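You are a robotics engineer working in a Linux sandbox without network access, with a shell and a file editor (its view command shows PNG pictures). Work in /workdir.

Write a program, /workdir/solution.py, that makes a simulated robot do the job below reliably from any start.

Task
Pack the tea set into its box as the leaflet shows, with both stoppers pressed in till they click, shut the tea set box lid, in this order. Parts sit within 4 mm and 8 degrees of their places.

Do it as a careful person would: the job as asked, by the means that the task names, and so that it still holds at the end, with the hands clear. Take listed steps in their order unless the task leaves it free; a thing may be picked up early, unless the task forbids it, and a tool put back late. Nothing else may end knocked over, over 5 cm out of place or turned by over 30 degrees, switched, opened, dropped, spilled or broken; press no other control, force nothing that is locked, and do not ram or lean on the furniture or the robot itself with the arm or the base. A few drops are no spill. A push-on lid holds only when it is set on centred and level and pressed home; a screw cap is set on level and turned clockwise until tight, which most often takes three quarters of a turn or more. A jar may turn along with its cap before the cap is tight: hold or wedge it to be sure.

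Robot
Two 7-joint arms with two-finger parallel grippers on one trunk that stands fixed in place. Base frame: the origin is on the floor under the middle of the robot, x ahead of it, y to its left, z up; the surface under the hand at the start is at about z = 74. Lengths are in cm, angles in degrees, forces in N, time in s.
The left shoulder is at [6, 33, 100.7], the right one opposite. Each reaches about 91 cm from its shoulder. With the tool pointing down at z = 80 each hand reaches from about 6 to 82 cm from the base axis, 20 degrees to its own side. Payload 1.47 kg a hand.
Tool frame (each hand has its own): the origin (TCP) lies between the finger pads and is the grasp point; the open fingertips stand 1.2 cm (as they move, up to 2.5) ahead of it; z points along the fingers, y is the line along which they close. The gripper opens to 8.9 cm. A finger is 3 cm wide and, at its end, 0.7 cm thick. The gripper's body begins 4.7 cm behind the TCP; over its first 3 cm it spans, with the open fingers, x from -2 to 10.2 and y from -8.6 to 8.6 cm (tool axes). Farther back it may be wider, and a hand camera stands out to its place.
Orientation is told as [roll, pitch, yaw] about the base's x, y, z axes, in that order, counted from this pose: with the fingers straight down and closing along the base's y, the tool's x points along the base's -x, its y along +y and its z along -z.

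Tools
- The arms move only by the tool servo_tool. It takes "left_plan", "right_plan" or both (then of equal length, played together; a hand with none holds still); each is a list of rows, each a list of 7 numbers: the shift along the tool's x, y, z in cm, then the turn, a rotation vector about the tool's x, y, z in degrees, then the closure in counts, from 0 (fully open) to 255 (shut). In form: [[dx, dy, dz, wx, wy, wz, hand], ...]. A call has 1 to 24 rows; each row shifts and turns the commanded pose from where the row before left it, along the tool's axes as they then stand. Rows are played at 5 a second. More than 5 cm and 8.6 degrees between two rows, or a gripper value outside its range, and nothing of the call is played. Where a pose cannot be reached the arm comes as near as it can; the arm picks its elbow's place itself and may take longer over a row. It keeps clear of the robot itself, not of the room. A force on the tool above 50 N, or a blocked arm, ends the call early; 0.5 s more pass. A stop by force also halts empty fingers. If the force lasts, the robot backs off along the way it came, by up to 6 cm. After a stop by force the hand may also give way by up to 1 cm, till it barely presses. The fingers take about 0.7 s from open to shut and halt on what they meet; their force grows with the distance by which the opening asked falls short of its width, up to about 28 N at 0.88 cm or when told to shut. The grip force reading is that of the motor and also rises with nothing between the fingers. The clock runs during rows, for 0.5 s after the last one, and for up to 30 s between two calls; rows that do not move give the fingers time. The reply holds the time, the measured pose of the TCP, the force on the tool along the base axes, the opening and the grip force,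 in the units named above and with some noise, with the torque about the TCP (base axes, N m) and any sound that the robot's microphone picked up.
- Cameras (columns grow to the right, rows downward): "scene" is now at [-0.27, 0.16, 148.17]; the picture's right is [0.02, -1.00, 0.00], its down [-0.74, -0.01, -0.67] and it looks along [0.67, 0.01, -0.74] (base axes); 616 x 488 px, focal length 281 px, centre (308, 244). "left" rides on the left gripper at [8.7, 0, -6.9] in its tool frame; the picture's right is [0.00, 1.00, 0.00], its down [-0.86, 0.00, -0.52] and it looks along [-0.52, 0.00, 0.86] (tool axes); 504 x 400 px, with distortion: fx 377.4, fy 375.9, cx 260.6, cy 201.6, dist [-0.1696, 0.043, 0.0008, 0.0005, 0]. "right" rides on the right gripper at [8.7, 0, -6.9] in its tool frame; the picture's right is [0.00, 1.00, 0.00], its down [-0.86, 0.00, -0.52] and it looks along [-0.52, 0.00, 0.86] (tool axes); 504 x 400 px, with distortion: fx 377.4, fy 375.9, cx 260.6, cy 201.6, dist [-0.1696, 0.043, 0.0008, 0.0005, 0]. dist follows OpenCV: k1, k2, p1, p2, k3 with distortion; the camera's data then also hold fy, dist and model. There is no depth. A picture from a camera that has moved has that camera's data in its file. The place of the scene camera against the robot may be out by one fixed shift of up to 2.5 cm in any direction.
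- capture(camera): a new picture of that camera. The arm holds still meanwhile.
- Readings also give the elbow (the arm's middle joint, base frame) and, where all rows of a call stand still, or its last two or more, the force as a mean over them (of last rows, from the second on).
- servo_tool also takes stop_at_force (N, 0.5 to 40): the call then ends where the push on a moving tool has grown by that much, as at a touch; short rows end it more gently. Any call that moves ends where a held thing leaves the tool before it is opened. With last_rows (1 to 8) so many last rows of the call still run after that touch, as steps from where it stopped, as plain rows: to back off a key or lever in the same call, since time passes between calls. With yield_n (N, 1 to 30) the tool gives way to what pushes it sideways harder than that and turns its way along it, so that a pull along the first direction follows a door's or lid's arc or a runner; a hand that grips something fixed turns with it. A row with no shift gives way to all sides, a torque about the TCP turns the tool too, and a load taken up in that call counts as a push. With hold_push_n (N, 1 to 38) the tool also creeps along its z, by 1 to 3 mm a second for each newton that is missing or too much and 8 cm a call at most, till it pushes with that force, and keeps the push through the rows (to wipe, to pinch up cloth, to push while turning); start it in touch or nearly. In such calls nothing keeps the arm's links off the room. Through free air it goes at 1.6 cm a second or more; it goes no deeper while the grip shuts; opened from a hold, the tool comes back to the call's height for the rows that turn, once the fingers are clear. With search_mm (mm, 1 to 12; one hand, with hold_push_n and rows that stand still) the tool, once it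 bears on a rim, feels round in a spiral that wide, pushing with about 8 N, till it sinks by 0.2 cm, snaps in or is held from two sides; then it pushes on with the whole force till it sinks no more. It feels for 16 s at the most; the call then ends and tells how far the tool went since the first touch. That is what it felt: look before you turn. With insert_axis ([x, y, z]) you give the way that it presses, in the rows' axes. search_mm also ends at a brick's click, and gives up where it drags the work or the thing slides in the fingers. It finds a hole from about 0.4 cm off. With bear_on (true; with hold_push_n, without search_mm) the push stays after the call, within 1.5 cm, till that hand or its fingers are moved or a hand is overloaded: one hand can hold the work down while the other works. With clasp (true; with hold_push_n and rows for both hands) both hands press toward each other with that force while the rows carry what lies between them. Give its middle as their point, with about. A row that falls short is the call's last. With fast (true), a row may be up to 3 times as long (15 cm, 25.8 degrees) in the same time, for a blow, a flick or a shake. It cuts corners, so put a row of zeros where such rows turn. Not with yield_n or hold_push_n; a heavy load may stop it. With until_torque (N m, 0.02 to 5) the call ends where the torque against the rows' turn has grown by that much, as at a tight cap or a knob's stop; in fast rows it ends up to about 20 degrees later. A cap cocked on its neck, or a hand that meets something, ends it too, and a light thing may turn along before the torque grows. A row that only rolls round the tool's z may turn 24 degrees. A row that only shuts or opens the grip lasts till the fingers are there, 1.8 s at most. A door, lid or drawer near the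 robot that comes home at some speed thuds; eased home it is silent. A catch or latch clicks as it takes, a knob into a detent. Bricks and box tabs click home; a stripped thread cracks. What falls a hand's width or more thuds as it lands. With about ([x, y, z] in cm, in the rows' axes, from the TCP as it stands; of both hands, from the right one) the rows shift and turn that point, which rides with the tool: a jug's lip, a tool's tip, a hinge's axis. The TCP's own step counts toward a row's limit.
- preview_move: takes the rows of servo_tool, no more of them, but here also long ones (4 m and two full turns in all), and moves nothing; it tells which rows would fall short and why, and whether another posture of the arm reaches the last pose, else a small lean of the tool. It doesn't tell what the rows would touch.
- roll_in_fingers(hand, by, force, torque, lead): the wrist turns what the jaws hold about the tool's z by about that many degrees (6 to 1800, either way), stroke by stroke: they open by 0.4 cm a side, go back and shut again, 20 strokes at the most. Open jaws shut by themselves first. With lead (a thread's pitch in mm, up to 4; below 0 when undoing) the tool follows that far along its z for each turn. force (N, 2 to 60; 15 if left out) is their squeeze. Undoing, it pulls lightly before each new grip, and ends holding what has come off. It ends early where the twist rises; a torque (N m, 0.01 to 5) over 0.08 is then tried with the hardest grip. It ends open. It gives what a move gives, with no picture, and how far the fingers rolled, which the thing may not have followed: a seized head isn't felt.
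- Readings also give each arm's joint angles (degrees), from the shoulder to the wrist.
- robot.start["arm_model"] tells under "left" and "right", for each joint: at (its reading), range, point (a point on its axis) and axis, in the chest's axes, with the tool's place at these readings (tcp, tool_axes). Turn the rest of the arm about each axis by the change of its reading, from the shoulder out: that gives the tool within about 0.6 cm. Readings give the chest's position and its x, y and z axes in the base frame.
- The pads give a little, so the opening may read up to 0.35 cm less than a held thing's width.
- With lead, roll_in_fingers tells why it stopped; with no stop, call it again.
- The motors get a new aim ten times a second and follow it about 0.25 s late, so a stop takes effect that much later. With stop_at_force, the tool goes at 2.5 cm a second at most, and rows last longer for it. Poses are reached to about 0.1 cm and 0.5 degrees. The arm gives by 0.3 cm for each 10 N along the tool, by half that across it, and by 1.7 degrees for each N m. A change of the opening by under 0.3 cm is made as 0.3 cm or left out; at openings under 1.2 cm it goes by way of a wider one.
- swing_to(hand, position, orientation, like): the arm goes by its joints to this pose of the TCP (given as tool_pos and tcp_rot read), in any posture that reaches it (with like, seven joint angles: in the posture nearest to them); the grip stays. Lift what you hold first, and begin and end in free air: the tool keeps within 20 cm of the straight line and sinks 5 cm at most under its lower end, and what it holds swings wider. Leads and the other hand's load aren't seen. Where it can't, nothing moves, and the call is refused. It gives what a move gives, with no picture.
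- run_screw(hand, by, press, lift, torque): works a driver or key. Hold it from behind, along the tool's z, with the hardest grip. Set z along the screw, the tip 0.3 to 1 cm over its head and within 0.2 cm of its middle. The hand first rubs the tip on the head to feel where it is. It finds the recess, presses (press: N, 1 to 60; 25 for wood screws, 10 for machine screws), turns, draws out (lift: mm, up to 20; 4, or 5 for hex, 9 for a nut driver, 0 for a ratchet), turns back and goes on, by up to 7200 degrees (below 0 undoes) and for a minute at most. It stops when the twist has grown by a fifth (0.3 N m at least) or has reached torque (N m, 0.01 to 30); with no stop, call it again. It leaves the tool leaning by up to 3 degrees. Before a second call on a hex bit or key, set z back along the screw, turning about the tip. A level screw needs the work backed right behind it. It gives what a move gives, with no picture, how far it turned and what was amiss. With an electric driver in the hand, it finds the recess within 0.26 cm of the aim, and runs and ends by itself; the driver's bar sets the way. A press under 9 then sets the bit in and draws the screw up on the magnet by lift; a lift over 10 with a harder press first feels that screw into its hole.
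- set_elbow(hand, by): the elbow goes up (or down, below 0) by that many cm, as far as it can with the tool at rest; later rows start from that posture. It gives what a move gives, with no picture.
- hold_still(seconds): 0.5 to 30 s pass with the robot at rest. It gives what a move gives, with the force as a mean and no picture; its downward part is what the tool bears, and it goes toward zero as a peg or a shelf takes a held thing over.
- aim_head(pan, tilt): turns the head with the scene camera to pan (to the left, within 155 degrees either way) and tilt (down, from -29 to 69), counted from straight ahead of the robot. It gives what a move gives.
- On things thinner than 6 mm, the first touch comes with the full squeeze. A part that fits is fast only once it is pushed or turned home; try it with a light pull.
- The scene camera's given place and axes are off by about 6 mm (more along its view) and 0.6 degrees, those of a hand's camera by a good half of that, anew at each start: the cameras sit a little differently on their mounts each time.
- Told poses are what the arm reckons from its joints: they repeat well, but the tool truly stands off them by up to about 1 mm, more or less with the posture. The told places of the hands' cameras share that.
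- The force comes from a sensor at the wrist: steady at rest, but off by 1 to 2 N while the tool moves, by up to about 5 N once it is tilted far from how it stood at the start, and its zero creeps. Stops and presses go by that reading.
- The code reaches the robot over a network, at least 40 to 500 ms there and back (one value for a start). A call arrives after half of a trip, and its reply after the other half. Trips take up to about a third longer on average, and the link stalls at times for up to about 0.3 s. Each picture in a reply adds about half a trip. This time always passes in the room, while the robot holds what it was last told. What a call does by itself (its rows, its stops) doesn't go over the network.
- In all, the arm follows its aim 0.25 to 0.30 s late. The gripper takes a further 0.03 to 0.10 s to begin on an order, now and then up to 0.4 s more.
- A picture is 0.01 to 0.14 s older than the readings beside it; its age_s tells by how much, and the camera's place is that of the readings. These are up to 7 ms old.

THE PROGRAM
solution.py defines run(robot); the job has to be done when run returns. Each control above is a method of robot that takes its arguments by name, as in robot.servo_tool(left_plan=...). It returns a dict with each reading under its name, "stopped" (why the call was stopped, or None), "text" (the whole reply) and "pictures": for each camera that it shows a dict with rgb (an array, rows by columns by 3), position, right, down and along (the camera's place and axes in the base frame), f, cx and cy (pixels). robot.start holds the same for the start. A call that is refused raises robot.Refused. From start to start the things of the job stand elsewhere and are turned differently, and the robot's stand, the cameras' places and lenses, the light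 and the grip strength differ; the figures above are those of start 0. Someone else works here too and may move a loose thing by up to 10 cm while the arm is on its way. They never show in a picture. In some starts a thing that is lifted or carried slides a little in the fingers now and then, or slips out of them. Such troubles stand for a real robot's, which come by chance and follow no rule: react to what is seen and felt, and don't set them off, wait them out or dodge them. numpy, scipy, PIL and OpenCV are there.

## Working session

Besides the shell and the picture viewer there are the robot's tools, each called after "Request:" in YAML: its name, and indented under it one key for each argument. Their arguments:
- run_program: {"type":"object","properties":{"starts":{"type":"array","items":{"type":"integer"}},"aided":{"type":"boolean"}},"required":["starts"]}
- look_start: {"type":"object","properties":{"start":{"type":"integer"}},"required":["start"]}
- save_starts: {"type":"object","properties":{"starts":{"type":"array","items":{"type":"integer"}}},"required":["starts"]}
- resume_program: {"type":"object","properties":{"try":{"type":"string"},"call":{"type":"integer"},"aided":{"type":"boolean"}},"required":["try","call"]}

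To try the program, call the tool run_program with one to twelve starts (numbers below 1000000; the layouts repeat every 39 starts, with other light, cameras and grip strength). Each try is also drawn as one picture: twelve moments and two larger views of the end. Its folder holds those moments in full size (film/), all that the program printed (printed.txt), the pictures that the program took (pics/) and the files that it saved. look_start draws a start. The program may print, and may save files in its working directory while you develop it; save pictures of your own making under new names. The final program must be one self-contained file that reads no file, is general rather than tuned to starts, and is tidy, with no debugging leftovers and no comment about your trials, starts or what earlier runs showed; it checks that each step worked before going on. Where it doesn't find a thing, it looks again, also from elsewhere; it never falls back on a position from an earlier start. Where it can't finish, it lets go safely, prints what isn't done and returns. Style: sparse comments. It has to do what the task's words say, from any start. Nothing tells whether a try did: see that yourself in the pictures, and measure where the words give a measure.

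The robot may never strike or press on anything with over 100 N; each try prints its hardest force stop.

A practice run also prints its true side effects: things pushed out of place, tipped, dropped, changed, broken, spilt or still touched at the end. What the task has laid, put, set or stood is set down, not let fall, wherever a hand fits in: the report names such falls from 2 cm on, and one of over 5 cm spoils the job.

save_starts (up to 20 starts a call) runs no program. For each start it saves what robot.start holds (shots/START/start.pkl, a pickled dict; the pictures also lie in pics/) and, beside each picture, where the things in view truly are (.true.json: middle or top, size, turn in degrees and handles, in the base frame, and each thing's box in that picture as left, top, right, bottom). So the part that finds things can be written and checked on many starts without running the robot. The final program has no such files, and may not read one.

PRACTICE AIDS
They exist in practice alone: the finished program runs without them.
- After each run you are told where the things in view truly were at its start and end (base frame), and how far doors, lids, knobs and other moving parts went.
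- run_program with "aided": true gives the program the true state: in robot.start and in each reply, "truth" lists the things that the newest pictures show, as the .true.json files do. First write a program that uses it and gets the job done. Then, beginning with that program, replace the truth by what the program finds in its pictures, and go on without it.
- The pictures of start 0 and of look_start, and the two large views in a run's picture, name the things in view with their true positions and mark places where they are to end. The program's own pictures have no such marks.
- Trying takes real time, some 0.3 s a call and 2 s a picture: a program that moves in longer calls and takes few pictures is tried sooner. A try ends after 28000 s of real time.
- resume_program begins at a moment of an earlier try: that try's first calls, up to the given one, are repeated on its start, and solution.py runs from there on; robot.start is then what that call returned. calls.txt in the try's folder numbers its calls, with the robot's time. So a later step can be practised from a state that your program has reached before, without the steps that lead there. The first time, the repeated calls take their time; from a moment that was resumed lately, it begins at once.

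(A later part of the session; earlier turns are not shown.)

```bash
cd /workdir/dev; cat > b6.py <<'EOF'
def body(pk, w, robot):
    _LIMIT.update(prints=6, pics=330)
    L, R = pk.arms
    def relay(a, b, end):
        return [pk.planner.lid_move([a], w.angle, LID_POISED), pk.planner.lid_move([b], LID_POISED, end)]
    def down_up(a, b):
        with pk.lid_lowered(relay(a, b, 20)): pass
        pk.check_box(); _print('after relay', w.angle)
    for _ in range(2):
        pk.attempt(pk.bring_lid_to, LID_OPEN)
        pk.attempt(down_up, L, R)
        pk.attempt(pk.bring_lid_to, LID_OPEN)
        pk.attempt(pk.lead_lid, relay(L, R, 0)); pk.check_box(); _print('shut', w.angle)
    pk.attempt(pk.bring_lid_to, LID_OPEN); pk.attempt(pk.bring_lid_to, 0)
EOF
head -3 ../runs/037_start48/calls.txt; sed -n 40,43p ../runs/029_start48/calls.txt | cut -c1-100; ./py resume.py 029_start48 41 b6.py
```

```text
1 3.1 s swing_to
2 3.4 s capture
3 6.8 s swing_to
40 96.3 s swing_to
41 96.5 s capture
42 100.9 s swing_to
43 102.2 s servo_tool
```

Request:
resume_program:
  try: "029_start48"
  call: 41

```text
start 48: the program ran to its end; ended at 297 s after 128 calls; force stops 0; side effects: none; picture: runs/041_start48/film.png
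truly, at the start (base frame, cm): tea set box middle [57.5, 14.1, 75.8], turned -84.0 degrees; celadon pot middle [69.9, 49.6, 76.4], turned -159.0 degrees; celadon pot lid middle [48.7, 38.5, 75.4], turned 166.0 degrees; celadon pitcher middle [62.3, -10.3, 76.6], turned -85.0 degrees; celadon strainer middle [55.5, -34.0, 75.2], turned -69.0 degrees; small caddy middle [39.0, 30.7, 76.5], turned 64.0 degrees; small caddy middle [58.3, -18.5, 76.5], turned 2.0 degrees; celadon cup middle [40.2, 41.1, 75.5], turned 11.0 degrees; celadon cup middle [39.7, 21.0, 75.5], turned 81.0 degrees; celadon cup middle [79.5, 34.6, 75.5], turned -143.0 degrees; celadon cup middle [38.3, -6.0, 75.5], turned -56.0 degrees; celadon cup middle [53.7, -10.7, 75.5], turned 103.0 degrees; celadon cup middle [40.1, 7.9, 75.5], turned 90.0 degrees; clay tea pet middle [56.2, 43.4, 75.4], turned -117.0 degrees; clay lid rest middle [48.6, -18.4, 75.3], turned 151.0 degrees; bamboo scoop middle [70.3, -24.4, 74.7], turned 96.0 degrees
truly, at the end (base frame, cm): tea set box middle [57.6, 14.4, 75.8], turned -83.0 degrees; celadon pot middle [69.9, 49.6, 76.4], turned -159.0 degrees; celadon pot lid middle [48.7, 38.5, 75.4], turned 166.0 degrees; celadon pitcher middle [62.3, -10.3, 76.6], turned -85.0 degrees; celadon strainer middle [55.5, -34.0, 75.2], turned -69.0 degrees; small caddy middle [39.0, 30.7, 76.5], turned 64.0 degrees; small caddy middle [58.3, -18.5, 76.5], turned 2.0 degrees; celadon cup middle [40.2, 41.1, 75.5], turned 11.0 degrees; celadon cup middle [39.7, 21.0, 75.5], turned 81.0 degrees; celadon cup middle [79.5, 34.6, 75.5], turned -143.0 degrees; celadon cup middle [38.3, -6.0, 75.5], turned -56.0 degrees; celadon cup middle [53.7, -10.7, 75.5], turned 103.0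 degrees; celadon cup middle [40.1, 7.9, 75.5], turned 90.0 degrees; clay tea pet middle [56.2, 43.4, 75.4], turned -117.0 degrees; clay lid rest middle [48.6, -18.4, 75.3], turned 151.0 degrees; bamboo scoop middle [70.3, -24.4, 74.7], turned 96.0 degrees
[28] Setback: the fingers missed the tab of the lid
[52] Setback: the fingers missed the tab of the lid
shut 108
[76] Setback: the fingers missed the tab of the lid
[100] Setback: the fingers missed the tab of the lid
shut 108
calls 128 pics 21 cpu 3
```

```bash
cd /workdir/dev; ./tr.sh 041_start48 3 30 150; ./tr.sh 041_start48 101 128 150 | grep -v PIC
```

```text
3 99 l travel>go>grip 1 [72.15 47.95 93.64] [0.2 59.8 118.3] F [-0.3 -0.1 0.1] o 4.84 0.1 
4 101 l travel>go>swing 0 [67.34 35.34 102.1] [-0.1 42.8 155.9] F [-0.1 -0.2 0.2] o 4.84 0.1 
5 104 l travel>go>swing 0 [72.93 15.65 105.] [-0.2 28. -174.2] F [0.1 -0.1 0.2] o 4.84 0.1 
6 PIC 2 left take_lid>look>look
 settle box agree 0.95 d [-0.12 -0.19 -0.02] rot [0. 0. -0.16]
7 106 l take_lid>align>line 3 [73.48 15.8 103.74] [-0.1 28. -174.3] F [0. -0.1 0.2] o 4.84 0.0 
8 108 l lead_lid>take_lid>line 7 [74.63 15.93 101.51] [-0.1 28. -174.3] F [0. -0.2 0.1] o 4.84 0.1 
9 110 l lead_lid>take_lid>grip 1 [74.62 15.85 101.55] [0. 28.2 -174.3] F [1.4 -2.6 2.1] o 3.2 16.5 
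10 112 l lid_lowered>lead_lid>swing_lid 3 [71.63 15.55 102.36] [0. 28.2 -174.3] F [1.2 -2.5 1.9] o 3.2 16.8 
11 113 l lid_lowered>lead_lid>swing_lid 3 [68.62 15.23 102.74] [0. 28.1 -174.3] F [0.6 -2.6 1.] o 3.2 16.9 
12 114 l lid_lowered>lead_lid>swing_lid 3 [65.61 14.92 102.76] [-0.1 28.1 -174.2] F [0.4 0.3 -0.2] o 3.2 16.4 
13 116 l lid_lowered>lead_lid>swing_lid 3 [62.64 14.6 102.36] [-0.1 28.1 -174.3] F [0.3 0.6 0.1] o 3.2 16.1 
14 PIC 3 left poise_lid>look>look
 lid_angle box agree 1.00 d [-0. 0. 0.] rot [0.35 -0. 0.]
 ## lid_angle 78.65
15 117 l swing_lid>poise_lid>line 2 [62.5 14.6 102.35] [-0.1 28.1 -174.3] F [0.4 0.1 -0.2] o 3.2 17.0 
16 PIC 4 left poise_lid>look>look
 lid_angle box agree 0.86 d [-0. 0. 0.] rot [0.07 0. 0.]
 ## lid_angle 78.37
17 119 l lead_lid>let_lid_go>grip 1 [62.44 14.6 102.33] [-0.1 28.1 -174.3] F [0. -0.3 0.1] o 4.76 0.1 
18 121 l lead_lid>let_lid_go>line 5 [60.49 14.39 105.78] [-0.1 28.1 -174.3] F [-0.2 -0.1 0.1] o 4.76 0.0 
19 123 l park>go>swing 0 [27.97 47.97 112.01] [-0.2 10.2 -170.1] F [-0.3 -0.1 0.2] o 4.76 0.0 
20 124 r travel>go>grip 1 [27.99 -48.04 112.02] [-0.3 10. 170.1] F [-0.1 0.1 -0.1] o 4.76 0.0 
21 126 r travel>go>swing 0 [37.02 -38.58 111.54] [0.2 19.5 169.5] F [0.1 0.2 0.1] o 4.76 0.0 
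22 128 r travel>go>swing 0 [59.31 14.43 104.43] [0.2 48. -174.5] F [0.4 -0.1 0.1] o 4.76 0.1 
23 PIC 5 right take_lid>look>look
 settle box agree 0.96 d [0.04 0.14 0.01] rot [0. 0. 0.35]
24 130 r take_lid>align>line 3 [60.54 14.44 103.42] [0.1 48. -173.9] F [-0.2 -0.1 0.] o 4.76 0.1 
25 132 r lead_lid>take_lid>line 6 [62.38 14.72 101.78] [0.1 48. -173.9] F [-0.2 -0.2 0.] o 4.76 0.1 
26 134 r lead_lid>take_lid>grip 1 [62.36 14.72 101.79] [0.1 48. -173.9] F [-0.2 -0.2 0.1] o 2.56 0.1 
27 135 r lose_lid>let_lid_go>grip 1 [62.36 14.72 101.79] [0.1 48. -173.9] F [-0.2 -0.2 0.1] o 4.76 0.1 
28 137 r lose_lid>let_lid_go>line 6 [59.34 14.37 104.53] [0.1 48. -173.9] F [-0.3 0.1 -0.2] o 4.76 0.0 
!! Setback: the fingers missed the tab of the lid
29 139 r park>go>swing 0 [34.72 -40.13 111.39] [-0.1 17.6 168.7] F [-0.6 -0.1 0.2] o 4.76 0.0 
30 141 r park>go>swing 0 [27.99 -48.05 112.02] [-0.1 10.3 169.9] F [-0.1 0.1 0.] o 4.76 0.1 
101 254 r park>go>swing 0 [34.67 -40.07 111.4] [0. 17.7 168.8] F [-0.2 -0.3 -0.2] o 4.84 0.0 
102 255 r park>go>swing 0 [27.96 -48.02 112.] [0. 10.1 169.8] F [0.1 0.2 0.] o 4.84 0.1 
 ## check_box (108, ([57.6, 14.4]), -83.48948922558142)
104 260 l travel>go>swing 0 [74.11 16.24 105.52] [0. -11.9 6.4] F [-0.8 0. -0.2] o 4.76 0.2 
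106 261 l take_lid>align>line 3 [74.33 16.37 104.17] [0. -11.9 6.5] F [-0.2 0. 0.2] o 4.76 0.1 
107 264 l lead_lid>take_lid>line 7 [74.85 16.39 101.74] [0. -11.9 6.5] F [-0.6 -0.1 0.5] o 4.76 0.0 
108 265 l lead_lid>take_lid>grip 1 [74.86 16.34 101.77] [-0.1 -12. 6.5] F [-0.1 -0.5 0.5] o 3.2 16.5 
109 267 l bring_lid_to>lead_lid>swing_lid 3 [71.93 15.99 102.49] [0. -14.5 6.5] F [1.1 -0.8 1.5] o 3.2 17.1 
110 268 l bring_lid_to>lead_lid>swing_lid 3 [68.86 15.64 102.84] [-0.1 -16.1 6.6] F [0.3 -0.9 1.] o 3.2 16.8 
111 269 l bring_lid_to>lead_lid>swing_lid 3 [65.83 15.27 102.88] [-0.1 -16. 6.6] F [0.2 0.2 -0.6] o 3.2 16.8 
112 271 l bring_lid_to>lead_lid>swing_lid 3 [62.82 14.92 102.49] [-0.1 -16.1 6.6] F [0.2 -0.2 0.2] o 3.2 17.3 
113 272 l bring_lid_to>lead_lid>swing_lid 3 [59.9 14.57 101.71] [-0.1 -16.1 6.6] F [0. 0.4 -0.2] o 3.2 16.4 
114 274 l bring_lid_to>lead_lid>swing_lid 3 [57.06 14.26 100.54] [-0.1 -16.1 6.5] F [-0.2 -0.9 0.3] o 3.2 17.1 
115 275 l bring_lid_to>lead_lid>swing_lid 3 [54.39 13.96 99.01] [-0.1 -16.1 6.6] F [-0.2 0.3 -0.1] o 3.2 16.2 
116 276 l bring_lid_to>lead_lid>swing_lid 3 [52.03 13.67 97.19] [-0.1 -16.1 6.6] F [0. 0.1 -0.5] o 3.2 17.0 
117 278 l bring_lid_to>lead_lid>swing_lid 3 [49.86 13.45 95.] [0. -16. 6.6] F [-0.2 0.1 -0.2] o 3.2 16.4 
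118 279 l bring_lid_to>lead_lid>swing_lid 3 [48. 13.22 92.59] [-0.1 -16.1 6.6] F [0.3 0.4 -0.6] o 3.2 16.2 
119 281 l bring_lid_to>lead_lid>swing_lid 3 [46.45 13.06 89.96] [-0.1 -16.1 6.5] F [-0.4 0.4 -0.3] o 3.2 16.7 
120 282 l bring_lid_to>lead_lid>swing_lid 3 [45.29 12.91 87.16] [0. -16.1 6.6] F [2.2 0.2 -1.3] o 3.2 16.8 
121 284 l bring_lid_to>lead_lid>swing_lid 3 [44.55 12.81 84.26] [0. -16.1 6.5] F [-0.5 -0.2 -0.2] o 3.2 16.9 
122 285 l bring_lid_to>lead_lid>swing_lid 3 [44.13 12.79 81.28] [-0.1 -16.2 6.5] F [1.2 -1.8 -0.4] o 3.2 16.0 
123 289 l bring_lid_to>lead_lid>swing_lid 17 [44.05 12.76 79.91] [0. -16.1 6.5] F [-0.5 -0.5 0.6] o 3.2 16.7 STOP row 15 (left hand): the force on the
124 290 l lead_lid>let_lid_go>grip 1 [43.95 12.78 79.93] [0. -16.1 6.5] F [-0.2 -0.1 0.1] o 4.76 0.0 
125 292 l lead_lid>let_lid_go>line 6 [42.81 12.61 83.76] [0. -16.1 6.5] F [-0.1 0.1 0.3] o 4.76 0.0 
126 293 l park>go>swing 0 [37.81 16.82 84.97] [0. -17.6 13.] F [-0.1 0.1 0.3] o 4.76 0.2 
127 296 l park>go>swing 0 [27.98 48.03 111.95] [-0.2 10.1 -170.3] F [-0.2 0. 0.2] o 4.76 0.0 
 ## check_box (0, ([57.6, 14.4]), -83.48948922558142)
```

```bash
cd /workdir/dev; cat > b7.py <<'EOF'
def body(pk, w, robot):
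    global LID_POISED
    _LIMIT.update(prints=60, pics=330)
    L, R = pk.arms
    for squeeze, target in ((0.6, 78.3), (0.6, 77.6), (0.6, 77.0), (0.4, 78.3), (0.4, 77.6), (0.4, 77.0), (0.4, 78.8)):
        LID_POISED = target
        m = pk.planner.lid_move([L], w.angle, LID_POISED)
        global TAB_SQUEEZE
        TAB_SQUEEZE = squeeze
        pk.take_lid(m); pk.swing_lid(m)
        a = [lid_angle(pk.look(L), w.box, target)]
        L.grip(TAB_GAPE); pk.planner.holds = {}
        for _ in range(2): a.append(lid_angle(pk.look(L), w.box, a[-1]))
        L.line(backed_off(L.state, HOVER), 1.0)
        for _ in range(3): a.append(lid_angle(pk.look(L), w.box, a[-1])); robot.hold_still(seconds=3)
        pk.check_box(); _print(squeeze, target, np.round(a, 2), w.angle)
        if w.angle == target: pk.lead_lid([m.reversed()])
        else: pk.attempt(pk.bring_lid_to, LID_OPEN)
EOF
./py resume.py 029_start48 41 b7.py; sed -i 's/arm.grip(TAB_WIDTH - 0.6)/arm.grip(TAB_WIDTH - TAB_SQUEEZE)/' ../solution.py; ./py grid.py 041 3 4 5
```

```text
(no output)
```

Request:
resume_program:
  try: "029_start48"
  call: 41

```text
start 48: the program ran to its end; ended at 341 s after 165 calls; force stops 0; side effects: none; picture: runs/042_start48/film.png
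truly, at the start (base frame, cm): tea set box middle [57.5, 14.1, 75.8], turned -84.0 degrees; celadon pot middle [69.9, 49.6, 76.4], turned -159.0 degrees; celadon pot lid middle [48.7, 38.5, 75.4], turned 166.0 degrees; celadon pitcher middle [62.3, -10.3, 76.6], turned -85.0 degrees; celadon strainer middle [55.5, -34.0, 75.2], turned -69.0 degrees; small caddy middle [39.0, 30.7, 76.5], turned 64.0 degrees; small caddy middle [58.3, -18.5, 76.5], turned 2.0 degrees; celadon cup middle [40.2, 41.1, 75.5], turned 11.0 degrees; celadon cup middle [39.7, 21.0, 75.5], turned 81.0 degrees; celadon cup middle [79.5, 34.6, 75.5], turned -143.0 degrees; celadon cup middle [38.3, -6.0, 75.5], turned -56.0 degrees; celadon cup middle [53.7, -10.7, 75.5], turned 103.0 degrees; celadon cup middle [40.1, 7.9, 75.5], turned 90.0 degrees; clay tea pet middle [56.2, 43.4, 75.4], turned -117.0 degrees; clay lid rest middle [48.6, -18.4, 75.3], turned 151.0 degrees; bamboo scoop middle [70.3, -24.4, 74.7], turned 96.0 degrees
truly, at the end (base frame, cm): tea set box middle [57.7, 14.5, 75.8], turned -83.0 degrees; celadon pot middle [69.9, 49.6, 76.4], turned -159.0 degrees; celadon pot lid middle [48.7, 38.5, 75.4], turned 166.0 degrees; celadon pitcher middle [62.3, -10.3, 76.6], turned -85.0 degrees; celadon strainer middle [55.5, -34.0, 75.2], turned -69.0 degrees; small caddy middle [39.0, 30.7, 76.5], turned 64.0 degrees; small caddy middle [58.3, -18.5, 76.5], turned 2.0 degrees; celadon cup middle [40.2, 41.1, 75.5], turned 11.0 degrees; celadon cup middle [39.7, 21.0, 75.5], turned 81.0 degrees; celadon cup middle [38.3, -6.0, 75.5], turned -56.0 degrees; celadon cup middle [53.7, -10.7, 75.5], turned 103.0 degrees; celadon cup middle [40.1, 7.9, 75.5], turned 90.0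 degrees; clay tea pet middle [56.2, 43.4, 75.4], turned -117.0 degrees; clay lid rest middle [48.6, -18.4, 75.3], turned 151.0 degrees; bamboo scoop middle [70.3, -24.4, 74.7], turned 96.0 degrees; caddy stopper middle [43.4, 49.9, 75.1], turned -45.0 degrees
0.6 78.3 [78.63 78.63 78.63 78.63 78.63 78.63] 108
0.6 77.6 [77.78 77.78 77.78 77.78 77.78 77.78] 108
0.6 77.0 [77.27 77.27 77.27 77.27 77.27 77.27] 108
0.4 78.3 [78.37 78.37 78.37 78.37 78.37 78.37] 108
0.4 77.6 [77.79 77.79 77.79 77.79 77.79 77.79] 108
0.4 77.0 [77.34 77.34 75.27 75.27 75.27 75.27] 108
0.4 78.8 [79.13 79.13 79.13 79.13 79.13 79.13] 108
calls 165 pics 65 cpu 3
```

View /workdir/dev/v.png

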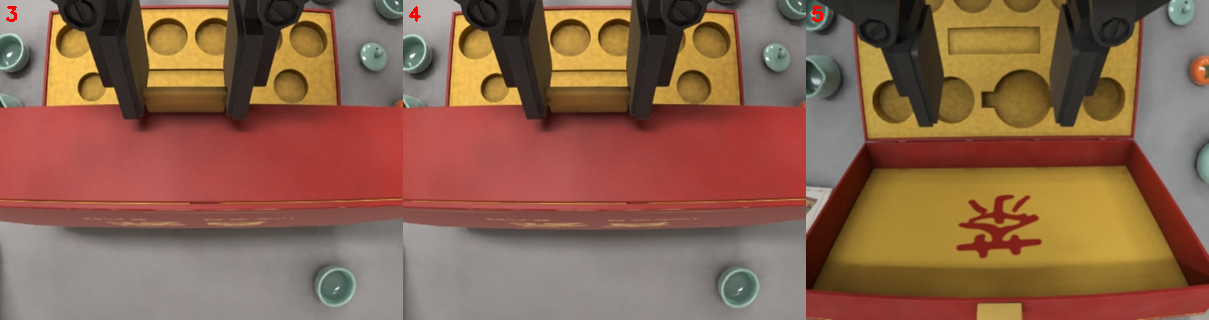

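```bash
cd /workdir/dev; ./tr.sh 042_start48 3 75 150 | grep -v "lid_angle box\|hold_still" | head -90 | cut -c1-130 | awk 'NR<34 || NR>62'; ./py grid.py 042 4 5 6 21 22 23
```

```text
3 99 l travel>go>grip 1 [72.15 47.95 93.64] [0.2 59.8 118.3] F [-0.1 -0.3 0.3] o 4.84 0.1 
4 101 l travel>go>swing 0 [67.33 35.39 102.11] [0. 42.9 155.7] F [0. -0.2 -0.2] o 4.84 0.1 
5 104 l travel>go>swing 0 [72.98 15.65 105.03] [-0.1 27.7 -174.2] F [-0.1 -0.1 0.] o 4.84 0.1 
6 PIC 2 left take_lid>look>look
 settle box agree 0.93 d [-0.12 -0.17 -0.03] rot [0. 0. -0.17]
7 106 l take_lid>align>line 3 [73.42 15.81 103.67] [-0.1 27.7 -174.3] F [0.1 0.1 0.2] o 4.84 0.0 
8 108 l body>take_lid>line 7 [74.62 15.94 101.45] [-0.1 27.7 -174.3] F [-0.5 0. 0.2] o 4.84 0.1 
9 110 l body>take_lid>grip 1 [74.61 15.86 101.45] [0. 28. -174.7] F [-0.4 -0.6 0.4] o 3.2 16.5 
10 111 l body>swing_lid 3 [71.72 15.57 102.24] [-0.1 28. -174.6] F [0.8 -2.3 -0.7] o 3.2 16.8 
11 112 l body>swing_lid 3 [68.72 15.3 102.65] [-0.1 28. -174.6] F [0.7 -0.8 -0.9] o 3.2 16.9 
12 114 l body>swing_lid 3 [65.68 14.97 102.67] [-0.1 28.1 -174.6] F [0.1 1.1 0.8] o 3.2 16.4 
13 115 l body>swing_lid 3 [62.65 14.65 102.27] [-0.1 28. -174.6] F [0.1 -0.9 0.] o 3.2 16.1 
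14 PIC 3 left poise_lid>look>look
 ## lid_angle 78.58
15 PIC 4 left body>look>look
 ## lid_angle 78.63
16 117 l body>grip 1 [62.67 14.66 102.27] [-0.1 28. -174.7] F [-0.2 -0.2 0.3] o 4.76 0.1 
17 PIC 5 left body>look>look
 ## lid_angle 78.63
18 PIC 6 left body>look>look
 ## lid_angle 78.63
19 120 l body>line 5 [60.79 14.5 105.79] [-0.1 28. -174.7] F [-0.1 -0.3 0.1] o 4.76 0.0 
20 PIC 7 left body>look>look
 ## lid_angle 78.63
21 124 r body 0 [27.99 -48.04 112.02] [-0.3 10. 170.1] F [-0.1 0.1 -0.2] o 8.88 0.0 
22 PIC 8 left body>look>look
 ## lid_angle 78.63
23 128 r body 0 [27.99 -48.04 112.02] [-0.3 10. 170.1] F [0. 0.2 0.] o 8.88 0.1 
24 PIC 9 left body>look>look
 ## lid_angle 78.63
25 132 r body 0 [27.99 -48.04 112.02] [-0.3 10. 170.1] F [-0.1 0.1 0.] o 8.88 0.0 
26 135 l park>go>swing 0 [27.93 47.98 111.99] [-0.1 10.2 -170.1] F [-0.3 0. 0.2] o 4.76 0.1 
27 PIC 10 scene body>check_box>look_from_head
48 166 r body 0 [27.99 -48.06 112.01] [-0.3 10. 170.1] F [0.1 -0.1 -0.1] o 8.88 0.0 
49 168 l park>go>swing 0 [28. 48.01 112.] [0. 10.2 -169.9] F [-0.3 -0.1 0.3] o 4.76 0.1 
50 PIC 19 scene body>check_box>look_from_head
 ## check_box (108, ([57.4, 14.3]), -84.2742943975023)
51 171 l travel>go>swing 0 [72.87 15.83 104.92] [-0.1 27.7 -174.2] F [-0.6 -0.1 0.2] o 4.76 0.0 
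52 PIC 20 left take_lid>look>look
 settle box agree 0.93 d [-0.03 0.03 0.] rot [0. 0. 0.18]
53 173 l take_lid>align>line 3 [73.58 15.99 103.68] [-0.1 27.8 -174.2] F [-0.2 -0.1 0.6] o 4.76 0.1 
54 175 l body>take_lid>line 6 [74.71 16.12 101.52] [-0.1 27.8 -174.2] F [-0.4 0.2 0.3] o 4.76 0.1 
55 176 l body>take_lid>grip 1 [74.73 16.08 101.53] [0. 27.9 -174.2] F [0.2 -0.4 1.8] o 3.2 16.7 
56 178 l body>swing_lid 3 [71.71 15.75 102.33] [0. 28. -174.2] F [1.2 -1.6 3.2] o 3.2 16.5 
57 179 l body>swing_lid 3 [68.54 15.42 102.74] [0. 28. -174.1] F [0.4 -2. 0.9] o 3.2 17.3 
58 180 l body>swing_lid 3 [65.38 15.05 102.72] [-0.1 28. -174.1] F [0.1 -1.1 0.] o 3.2 17.1 
59 182 l body>swing_lid 3 [62.2 14.69 102.22] [-0.1 28.1 -174.1] F [0.2 0.3 -0.1] o 3.2 16.6 
60 PIC 21 left poise_lid>look>look
 ## lid_angle 77.24
61 PIC 22 left body>look>look
 ## lid_angle 77.27
62 184 l body>grip 1 [62.23 14.69 102.22] [-0.1 28. -174.1] F [-0.1 0. 0.1] o 4.76 0.0 
63 PIC 23 left body>look>look
 ## lid_angle 77.27
64 PIC 24 left body>look>look
 ## lid_angle 77.27
65 186 l body>line 5 [60.38 14.48 105.79] [-0.1 28.1 -174.1] F [-0.4 0.2 0.] o 4.76 0.1 
66 PIC 25 left body>look>look
 ## lid_angle 77.27
67 191 r body 0 [28. -48.07 112.01] [-0.3 10. 170.1] F [-0.1 -0.1 0.] o 8.88 0.1 
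68 PIC 26 left body>look>look
```

View /workdir/dev/v.png

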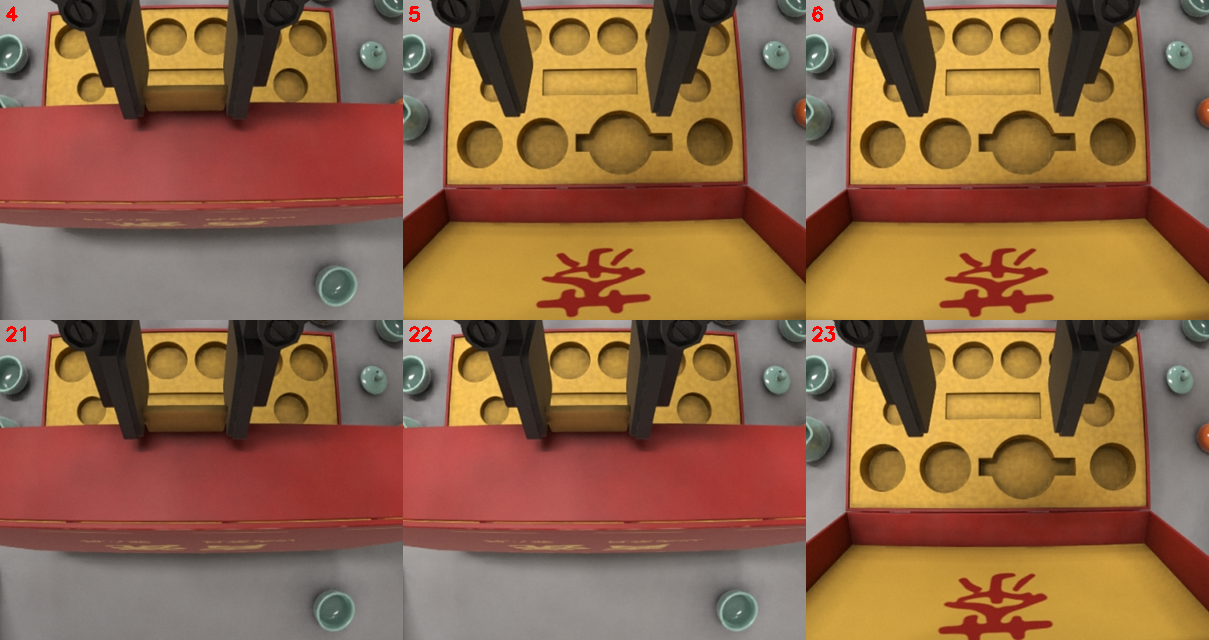

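```bash
cd /workdir/dev; cat > t.py <<'EOF'
from pics import *
ims=[]
for run,i,a in (('042',4,78.6),('040',24,78.08),('042',2,108)):
    p=pics(run)[i];v=mkview(p);c=Canvas(p,1.6)
    b=follow_box(v.but(solids=box_solids(p['box'],a)[1:]),p['box'])[0]
    lid=lid_frame(b,a)
    E=np.r_[LID_EDGE[:,0],LID_EDGE[:,0]*[1,1,0],LID_EDGE[:,0]*[1,0,1]]
    c.dots(v.project(apply(lid,E)),(255,255,0),1)
    c.dots(v.project(apply(lid,grid((-1.6,1.6),(22.4,23,23.55,24),(0,0.6)))),(255,0,0),1.5)
    c.dots(v.project(apply(b,BOX_EDGES[::3,0])),(0,255,0),1)
    ims.append(c.out(i)[:480])
sheet(ims,2)
EOF
./py t.py; grep -h "lid_lowered\|let_lid_go\|take_lid>grip" ../runs/040_start48/trace.txt | sed -n '/^70[5-9] /,/^71[2] /p' | cut -c1-220 | head -8; grep -l "LID_POISED\|poised" b*.py; cat b2.py | head -30
```

```text
706 1818 l lid_lowered>lead_lid>take_lid>line 7 [ 73.24  17.07 101.44] [   0.    28.1 -173.2] F [-0.4 -1.1  0.7] o 4.76 0.0 J [ 15  24   1  87 -16  44  32] M [0.09 0.   0.1 ] 
707 1820 l lid_lowered>lead_lid>take_lid>grip 1 [ 73.22  17.01 101.43] [   0.1   28.1 -173.3] F [ 0.2 -2.7  0.6] o 3.2 10.4 J [ 15  24   1  87 -16  44  32] M [ 0.06 -0.05  0.19] 
708 1822 l find>lid_lowered>lead_lid>swing_lid 5 [ 67.27  16.31 102.63] [   0.1   28.1 -173.3] F [ 0.6 -3.6  0.7] o 3.2 10.3 J [ 17  13   1 101 -18  42  36] M [ 0.08 -0.03  0.07] 
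709 1823 l find>lid_lowered>lead_lid>swing_lid 5 [ 61.18  15.55 102.23] [   0.    27.7 -173.2] F [ 0.5 -1.2 -1.4] o 3.2 10.6 J [ 19   3   2 114 -20  40  40] M [0.09 0.06 0.06] 
710 1824 l lid_lowered>lead_lid>let_lid_go>grip 1 [ 61.24  15.59 102.3 ] [   0.    28.  -173.2] F [-0.2 -1.   0.2] o 4.76 0.1 J [ 19   3   2 114 -20  40  40] M [ 0.1  -0.02  0.09] 
711 1826 l lid_lowered>lead_lid>let_lid_go>line 5 [ 59.34  15.33 105.81] [   0.    28.  -173.2] F [-0.2 -1.1  0.1] o 4.76 0.2 J [ 19  -2   3 113 -19  45  40] M [ 0.11 -0.02  0.09] 
718 1839 r lid_lowered>lead_lid>take_lid>line 7 [ 60.99  15.51 101.72] [   0.1   48.  -172.6] F [-0.7  0.3 -0.4] o 4.76 0.0 J [ 46  29   1  85 -53  38  75] M [ 0.09 -0.15 -0.02] 
719 1841 r lid_lowered>lead_lid>take_lid>grip 1 [ 60.95  15.56 101.74] [   0.1   48.  -172.6] F [-0.8  0.6 -0.3] o 3.2 10.7 J [ 46  29   1  85 -53  38  75] M [ 0.19 -0.16  0.08] 
b6.py
b7.py
def body(pk, w, robot):
    seat = SEATS[9]
    for i in range(3):
        if w.filling(seat): break
        pk.attempt(pk.fill, seat)
    _print('packed', bool(w.filling(seat)))
```

View /workdir/dev/v.png

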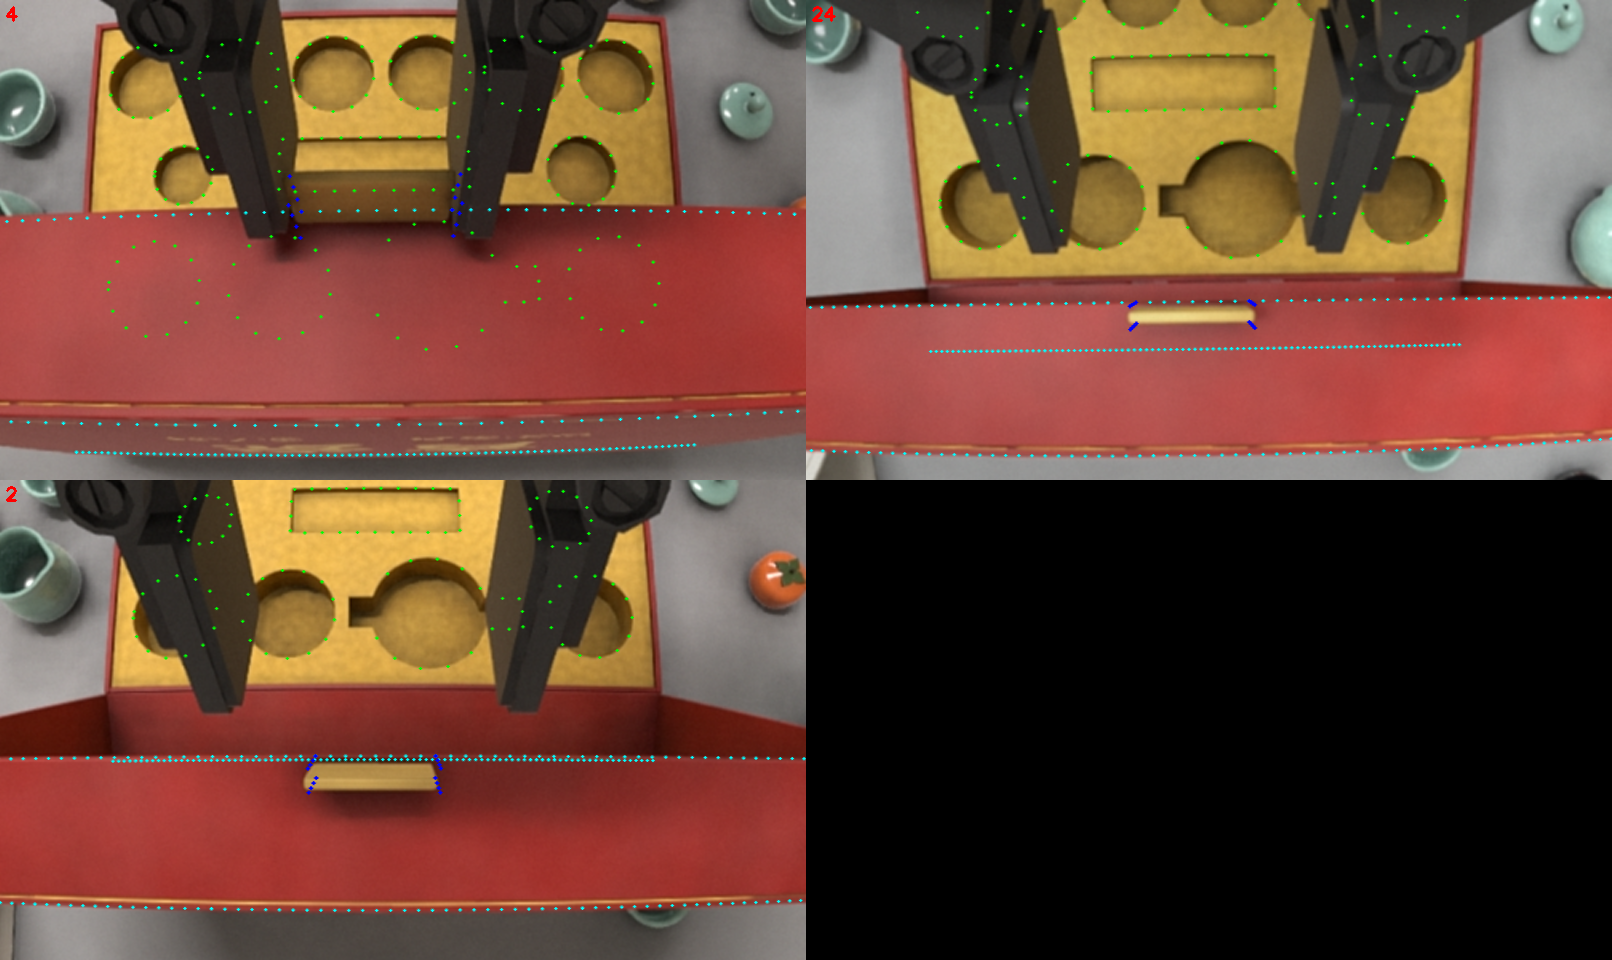

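```bash
cd /workdir/dev; cat tlid3.py | head -30; cat > t.py <<'EOF'
import sys
sys.argv=['x']
exec(open('tlid3.py').read().split("if __name__")[0].split("\nfor ")[0])
for n in range(39):
    pk=setup(n);w=pk.world;w.parts=[];pl=pk.planner;out=[]
    for arm in pk.arms:
        hi=next((a for a in (108,104,100,96,92,88,84,80) if pl.lid_move([arm],a,0)),None)
        lo=next((a for a in (0,10,20,30,45,60) if pl.lid_move([arm],108,a)),None)
        out.append((arm.side,hi,lo))
    print(n,w.box[:2,3].round(1),round(yaw_of(w.box)),out,flush=True)
EOF
timeout 550 ./py t.py
```

```text
from mock import *
def setup(n):
    R=Robot(n);p=Packer(R);p.prepare();return R,p
if __name__=='__main__':
  for n in map(int,sys.argv[1:]):
    R,p=setup(n);w=p.world;pl=p.planner
    print('layout',n,w.box[:2,3],round(yaw_of(w.box)),'front',w.front)
    tilts=np.arange(-80,101,4)
    for arm in p.arms:
        for h in (90,-90):
            row=[]
            for angle in (108,96,84,72,60,48,36,24,12,0):
                ok=np.zeros(len(tilts),bool)
                for x in (-1.2,-0.95,-0.5,0,0.5,0.95):
                    st=arm.chain.unwound(pinch_states(w.box,angle,grid([h],[x],tilts)))
                    with pl.supposing(angle,{}): ok|=pl.room(arm,st,TAB_GAPE)>0.12
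                row.append('%d..%d'%(tilts[ok][0],tilts[ok][-1]) if ok.any() else '-')
            print('  ',arm.side[0],h,' '.join(r.rjust(8) for r in row))Traceback (most recent call last):
  File "/workdir/dev/t.py", line 5, in <module>
    pk=setup(n);w=pk.world;w.parts=[];pl=pk.planner;out=[]
                  ^^^^^^^^
AttributeError: 'tuple' object has no attribute 'world'
```

```bash
cd /workdir/dev; cat mock.py stubs.py; ./py tlid3.py 3 11 26 37 15
```

```text
# kinematic stand-in for the robot, with perfect sight: runs the job's logic on the 39 layouts
from load import *
import sol_all as S
from data import parts,STARTS,survey
import pickle,sys,time,traceback,collections
from multiprocessing import Pool
cv2.setNumThreads(1)
NAME={'pet':'tea pet','rest':'lid rest'};K={k.name:k for k in KINDS}
class Robot:
    class Refused(Exception): pass
    def __init__(s,n):
        s.start=pickle.load(open(f'/workdir/shots/{n}/start.pkl','rb'));s.r={k:v for k,v in s.start.items() if k!='pictures'};s.calls=s.pics=0;s.n=n
        box,P=parts(n);s.box=frame([*box['centre'][:2],74],box['yaw'])
        s.parts=[[K[NAME.get(k,k)],frame([*t['centre'][:2],74],t['yaw'] if K[NAME.get(k,k)].period else 0)] for k,t in P]
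        for k in (Counter(q.kind for q in SEATS)-Counter(q[0] for q in s.parts)).elements():
            free=[c for c in grid(np.arange(36,60,2),np.arange(-44,44,2),[74]) if all(norm(c-q[1][:3,3])>9 for q in s.parts) and (np.abs(apply(inverse(s.box),c))[:2]>[24,17]).any()]
            s.parts.append([k,frame(min(free,key=lambda c:norm(c-s.box[:3,3])))])
        s.held={};s.log=[]
    def put(s,h,T,q=None):
        a=s.arms[h];s.r=dict(s.r,stopped=None,text='heard: snap');s.calls+=1
        s.r[h+'_tool_pos']=T[:3,3];s.r[h+'_tcp_rot']=Rotation.from_matrix(T[:3,:3]@DOWN).as_euler('xyz',degrees=True);a.reading=s.r
        if q is None:
            q,ok=a.chain.solve(a.state[None]);q=np.degrees(q[0])
            if not ok[0]: s.log.append('unreached %s'%a.state.round())
        s.r[h+'_joint angles']=q
        if h in s.held: s.held[h][0][1]=T@s.held[h][1]
        return s.r
    def swing_to(s,hand,position,orientation,like):
        T=frame(position);T[:3,:3]=Rotation.from_euler('xyz',orientation,degrees=True).as_matrix()@DOWN;return s.put(hand,T,like)
    def servo_tool(s,left_plan=None,right_plan=None,**k):
        h='left' if left_plan else 'right';T=s.arms[h].pose
        for row in left_plan or right_plan: T=T@frame(row[:3],row[3:6])
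        o=8.88*(1-row[6]/255);was=s.r[h+'_opening'];s.r=dict(s.r)
        if h in s.held and o>was: s.held.pop(h)
        if h not in s.held and o<was:
            q=min(s.parts,key=lambda q:norm(apply(q[1],(0,0,q[0].contact))-apply(T,(0,0,1.5))))
            if norm(apply(q[1],(0,0,q[0].contact))-apply(T,(0,0,1.5)))<2.5 and o<q[0].width: s.held[h]=(q,inverse(T)@q[1])
            elif h in s.lid(): o=max(o,s.lid()[h])
        s.r[h+'_opening']=s.held[h][0][0].width if h in s.held else o
        return s.put(h,T)
    def lid(s): return {h:3.2 if abs(apply(inverse(s.box),a.pose[:3,3])[0])<3 else 0.4 for h,a in s.arms.items() if abs(abs(wrap(a.state[3]-yaw_of(s.box)))-90)<3 and not a.load and a.opening<3 and a.state[2]>77}
    def capture(s,camera):
        s.pics+=1;T=s.arms[camera].pose@CAMERA;p=dict(s.start['pictures'][camera],position=T[:3,3],right=T[:3,0],down=T[:3,1],along=T[:3,2]);return dict(pictures={camera:p})
def prepare(p):
    R=p.robot;w=p.world;n=R.n;R.arms={a.side:a for a in p.arms}
    for a in p.arms[::-1]: a.swing(a.posture_at(a.home));a.wide_view=a.look()
    v=View(R.start['pictures']['scene'] if n not in STARTS else [o for o in survey(n)[0] if o[1]=='scene'][0][3]);B,_,_=find_box(v)
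    w.box=R.box;v.pose[:2,3]+=w.box[:2,3]-B[:2,3];w.furnish(v)
    if n not in STARTS and not -50<w.leaflet[1,3]-w.box[1,3]<-32:
        f=S.find_leaflet;S.find_leaflet=lambda *a:frame((w.front+58,w.box[1,3]-43,74),-90);w.furnish(v);S.find_leaflet=f
    w.R=R;w.bare[:]=True;S.WORLD=w
def note(w,view):
    w.seen+=w.in_view(view,w.cells)
    for k,T in w.R.parts:
        if abs(T[2,3]-74)<.7 and w.in_view(view,T[None,:3,3])[0] and all(norm(q.at-T[:3,3])>2 for q in w.parts): w.parts.append(Part(k,frame([*T[:2,3],74],yaw_of(T)),trust=1))
Packer.prepare=prepare;World.note=note
exec(open('/workdir/dev/stubs.py').read())
def one(n):
    R=Robot(n);t0=time.process_time();S.print=lambda *a:R.log.append('!%d '%R.calls+' '.join(map(str,a)))
    if 'Packer0' not in globals():
        globals()['Packer0']=1
        for nm,tag in(('stage','S'),('take_lid','L')):
            def mk(f,tag):
                def g(p,*a,**k): p.robot.log.append(tag+(':'+a[0].kind.name if tag=='S' else a[0].arm.side[0]+'%d'%a[0].angles[-1]));return f(p,*a,**k)
                return g
            setattr(Packer,nm,mk(getattr(Packer,nm),tag))
    S.print=lambda *a:(R.log.append("!%d "%R.calls+" ".join(map(str,a))),sum(l[0]=="!" for l in R.log)>3 and 1/0)
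    try: S.run(R)
    except Exception: R.log.append(traceback.format_exc()[-300:] if "ZeroDiv" not in traceback.format_exc() else "ABORT")
    w=S.WORLD;left=[q.kind.name for q in SEATS if not any(k is q.kind and norm((T-w.seat_pose(q))[:3,3])<1 for k,T in R.parts)]
    log=[k+('x%d'%c if c>1 else '') for k,c in collections.Counter(R.log).items()]
    return '%d calls %d pics %d cpu %.0f lid %d %s %s'%(n,R.calls,R.pics,time.process_time()-t0,w.angle,'LEFT %s'%left if left else '',' | '.join(log)[:700])
if __name__=='__main__':
    with Pool(2) as pool:
        for r in pool.imap(one,list(map(int,sys.argv[1:])) or range(39)): print(r,flush=True)
Packer.check_box=Packer.inspect=lambda *a:None
Packer.sight_load=lambda p,arm,j:(p.look(arm),Part(arm.load.kind,arm.pose@arm.load.pose))
Packer.refit_box=lambda *a:True
Packer.sits_well=lambda p,v,part:True
import os
if os.environ.get('DUMP'):
    _route=Planner.route
    def route(pl,arm,goal):
        try: return _route(pl,arm,goal)
        except Mishap:
            pickle.dump((pl,arm,goal),open('/tmp/fail%d.pkl'%arm.robot.n,'wb'));raise KeyError('route')
    Planner.route=route
Packer.feel_down=lambda p,arm,goal,m:arm.line(goal)
Packer.press_home=lambda p,arm,goal:arm.line(goal) or True
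_towing=Planner.towing
def towing(pl,part,arms):
    r=_towing(pl,part,arms);pl.world.last_tow=r;return r
Planner.towing=towing
_forget=World.forget
def forget(w,part,r):
    if sys._getframe(1).f_code.co_name=='tow':
        arm,st=w.last_tow;R=arm.robot;q=next(q for q in R.parts if q[0] is SCOOP);R.held.clear()
        tip=apply(tool_frame(st[[1,-1]]),[(-1.5,0,tip_ahead(0)-1)])[:,0];l=apply(inverse(part.pose),tip);e=np.sign(l[0,0]);far=np.sign(l[0,1])
        if abs(l[0,1])<1.5: q[1]=part.pose@frame((0,-2.3*np.sign(l[0,1]-l[1,1]),0));R.log.append('stroke '+arm.side[0])
        else: a=-far*e*5*(len(st)-2);q[1]=part.pose@frame((-5*e,0,0),a)@frame((5*e,0,0));R.log.append('hook %s %d'%(arm.side[0],a))
    return _forget(w,part,r)
World.forget=forget
layout 3 [70.   4.5] -94 front 43.0
   l 90   52..68   36..64   24..60   16..56    4..56   -4..52  -16..48  -20..40  -12..36    0..32
   l -90 -68..-52 -64..-36 -60..-24 -56..-16  -56..-4   -52..4  -48..16  -40..24  -36..16   -32..4
   r 90        -   52..72   36..68   24..64   16..64    4..60   -4..56  -12..52  -12..48    0..44
   r -90        - -72..-52 -68..-36 -64..-24 -64..-16  -60..-4   -56..4  -52..12  -48..16   -44..4
layout 11 [65.5  3. ] -95 front 37.5
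   l 90   40..64   28..60   20..60    8..56    0..52  -12..52  -24..48  -24..40  -12..36    0..28
   l -90 -64..-40 -60..-28 -60..-16  -56..-8   -52..4  -52..12  -48..24  -40..28  -36..16   -28..4
   r 90   52..72   36..68   24..64   16..64    4..60   -4..60  -16..56  -24..52  -12..48    0..44
   r -90 -72..-52 -68..-36 -64..-24 -64..-16  -60..-4   -60..8  -56..16  -52..24  -48..16   -44..4
layout 26 [72.  -0.9] -91 front 38.5
   l 90        -   48..72   36..64   24..64   16..60    4..56   -4..52  -12..48  -12..40    0..36
   l -90        - -72..-48 -64..-36 -60..-24 -60..-12  -56..-4   -52..4  -48..12  -40..16   -36..4
   r 90   72..76   44..68   32..64   24..60   12..60    4..56   -8..52  -16..48  -12..40    0..36
   r -90 -76..-76 -68..-44 -64..-32 -60..-24 -60..-12  -56..-4   -52..8  -48..16  -40..16   -36..4
layout 37 [69.  10.2] -93 front 43.0
   l 90   40..60   28..60   20..60    8..56    0..52  -12..48  -20..44  -24..40  -12..28    0..20
   l -90 -60..-40 -60..-28 -60..-20  -56..-8   -52..0  -48..12  -44..20  -40..28  -28..16   -20..4
   r 90        -   64..76   44..72   32..68   20..64   12..64    4..60   -4..56  -12..52    0..48
   r -90        - -76..-64 -72..-44 -68..-32 -64..-20 -64..-12   -60..0   -56..8  -52..12   -48..4
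layout 15 [71.9 11.3] 1 front 27.400000000000006
   l 90  -80..28   -80..0  -80..-8 -72..-12 -60..-16 -48..-16 -36..-16 -24..-16        -        -
   l -90  -28..88    0..88    8..88   12..76   16..64   16..52   16..40   16..28   16..16        -
   r 90        -        -        -   64..84   48..84   40..84   28..84   20..84   12..84    8..72
   r -90        -        -        - -80..-64 -80..-48 -80..-36 -80..-28 -80..-20 -72..-12  -48..-8
```

```bash
cd /workdir/dev; cat > t.py <<'EOF'
from tlid3 import *
def one(n):
    R,pk=setup(n);w=pk.world;pl=pk.planner;out=[]
    for arm in pk.arms:
        hi=next((a for a in (108,104,100,96,92,88,84,80,76,72,64,56) if pl.lid_move([arm],a,0)),None)
        lo=next((a for a in (0,10,20,30,45,60,70) if pl.lid_move([arm],108,a)),None)
        out.append('%s hi %s lo %s'%(arm.side[0],hi,lo))
    return '%d %s %d %s'%(n,w.box[:2,3].round(1),round(yaw_of(w.box)),' | '.join(out))
with Pool(2) as pool:
    for r in pool.imap(one,range(39)): print(r,flush=True)
EOF
timeout 550 ./py t.py; python3 -c "
import pickle;s=pickle.load(open('/workdir/shots/3/start.pkl','rb'));print(s['arm_model']['left']['range'])"
```

```text
0 [56.5  5.6] -88 l hi 108 lo 0 | r hi 108 lo 0
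1 [45.1 -5.3] -90 l hi 108 lo 0 | r hi 108 lo 0
2 [46.8 -1.5] -91 l hi 108 lo 0 | r hi 108 lo 0
3 [70.   4.5] -94 l hi 104 lo 30 | r hi 96 lo None
4 [66.1 -5.8] -91 l hi 100 lo 30 | r hi 108 lo 0
5 [63.7  9.3] -91 l hi 108 lo 0 | r hi 100 lo 30
6 [55. -1.] -90 l hi 108 lo 0 | r hi 108 lo 0
7 [59.7  6.1] 91 l hi 108 lo 0 | r hi None lo 10
8 [61.1 -1. ] 6 l hi None lo 10 | r hi 108 lo 0
9 [57.5 14.1] -84 l hi 108 lo 0 | r hi 104 lo 30
10 [51.8  8.2] -91 l hi 108 lo 0 | r hi 108 lo 0
11 [65.5  3. ] -95 l hi 104 lo 10 | r hi 104 lo 30
12 [54.8 -5.7] -91 l hi 108 lo 0 | r hi 108 lo 0
13 [58.4 -3.2] -88 l hi 108 lo 0 | r hi 108 lo 0
14 [60. 14.] -90 l hi 108 lo 0 | r hi 100 lo 20
15 [71.9 11.3] 1 l hi None lo 10 | r hi 76 lo None
16 [50. -1.] -90 l hi 108 lo 0 | r hi 108 lo 0
17 [59.1  8.8] -86 l hi 108 lo 0 | r hi 108 lo 0
18 [69.5  8. ] -88 l hi 108 lo 0 | r hi 96 lo None
19 [58.6  5. ] 175 l hi 108 lo 0 | r hi None lo 10
20 [56.2  6.4] -175 l hi 108 lo 0 | r hi 108 lo 0
21 [46.8  7.6] -88 l hi 108 lo 0 | r hi 108 lo 0
22 [45.8 -6.7] -89 l hi 108 lo 0 | r hi 108 lo 0
23 [45.4  9.2] -89 l hi 108 lo 0 | r hi 108 lo 0
24 [62.7  1. ] -85 l hi 108 lo 0 | r hi 108 lo 0
25 [60.  4.] -90 l hi 108 lo 0 | r hi 108 lo 0
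26 [72.  -0.9] -91 l hi 96 lo None | r hi 100 lo 30
27 [43.8  7.7] -86 l hi 108 lo 0 | r hi 108 lo 0
28 [45.9 -6.6] -93 l hi 108 lo 0 | r hi 108 lo 0
29 [50. -1.] -90 l hi 108 lo 0 | r hi 108 lo 0
30 [58.1 -1. ] -95 l hi 108 lo 0 | r hi 108 lo 0
31 [60.9 14.5] -6 l hi 108 lo 0 | r hi 100 lo 20
32 [55.  9.] -90 l hi 108 lo 0 | r hi 108 lo 0
33 [63.2 -2.1] -95 l hi 108 lo 0 | r hi 108 lo 0
34 [50.7 14.1] -90 l hi 108 lo 0 | r hi 108 lo 0
35 [50.3 13.2] -92 l hi 108 lo 0 | r hi 108 lo 0
36 [60. 14.] -90 l hi 108 lo 0 | r hi 100 lo 20
37 [69.  10.2] -93 l hi 104 lo 10 | r hi 92 lo None
38 [58.8 -8.5] -89 l hi 108 lo 0 | r hi 108 lo 0
[[-175.0, 175.0], [-116.0, 118.0], [-175.0, 175.0], [-3.0, 181.0], [-175.0, 175.0], [-95.0, 178.0], [-175.0, 175.0]]
```

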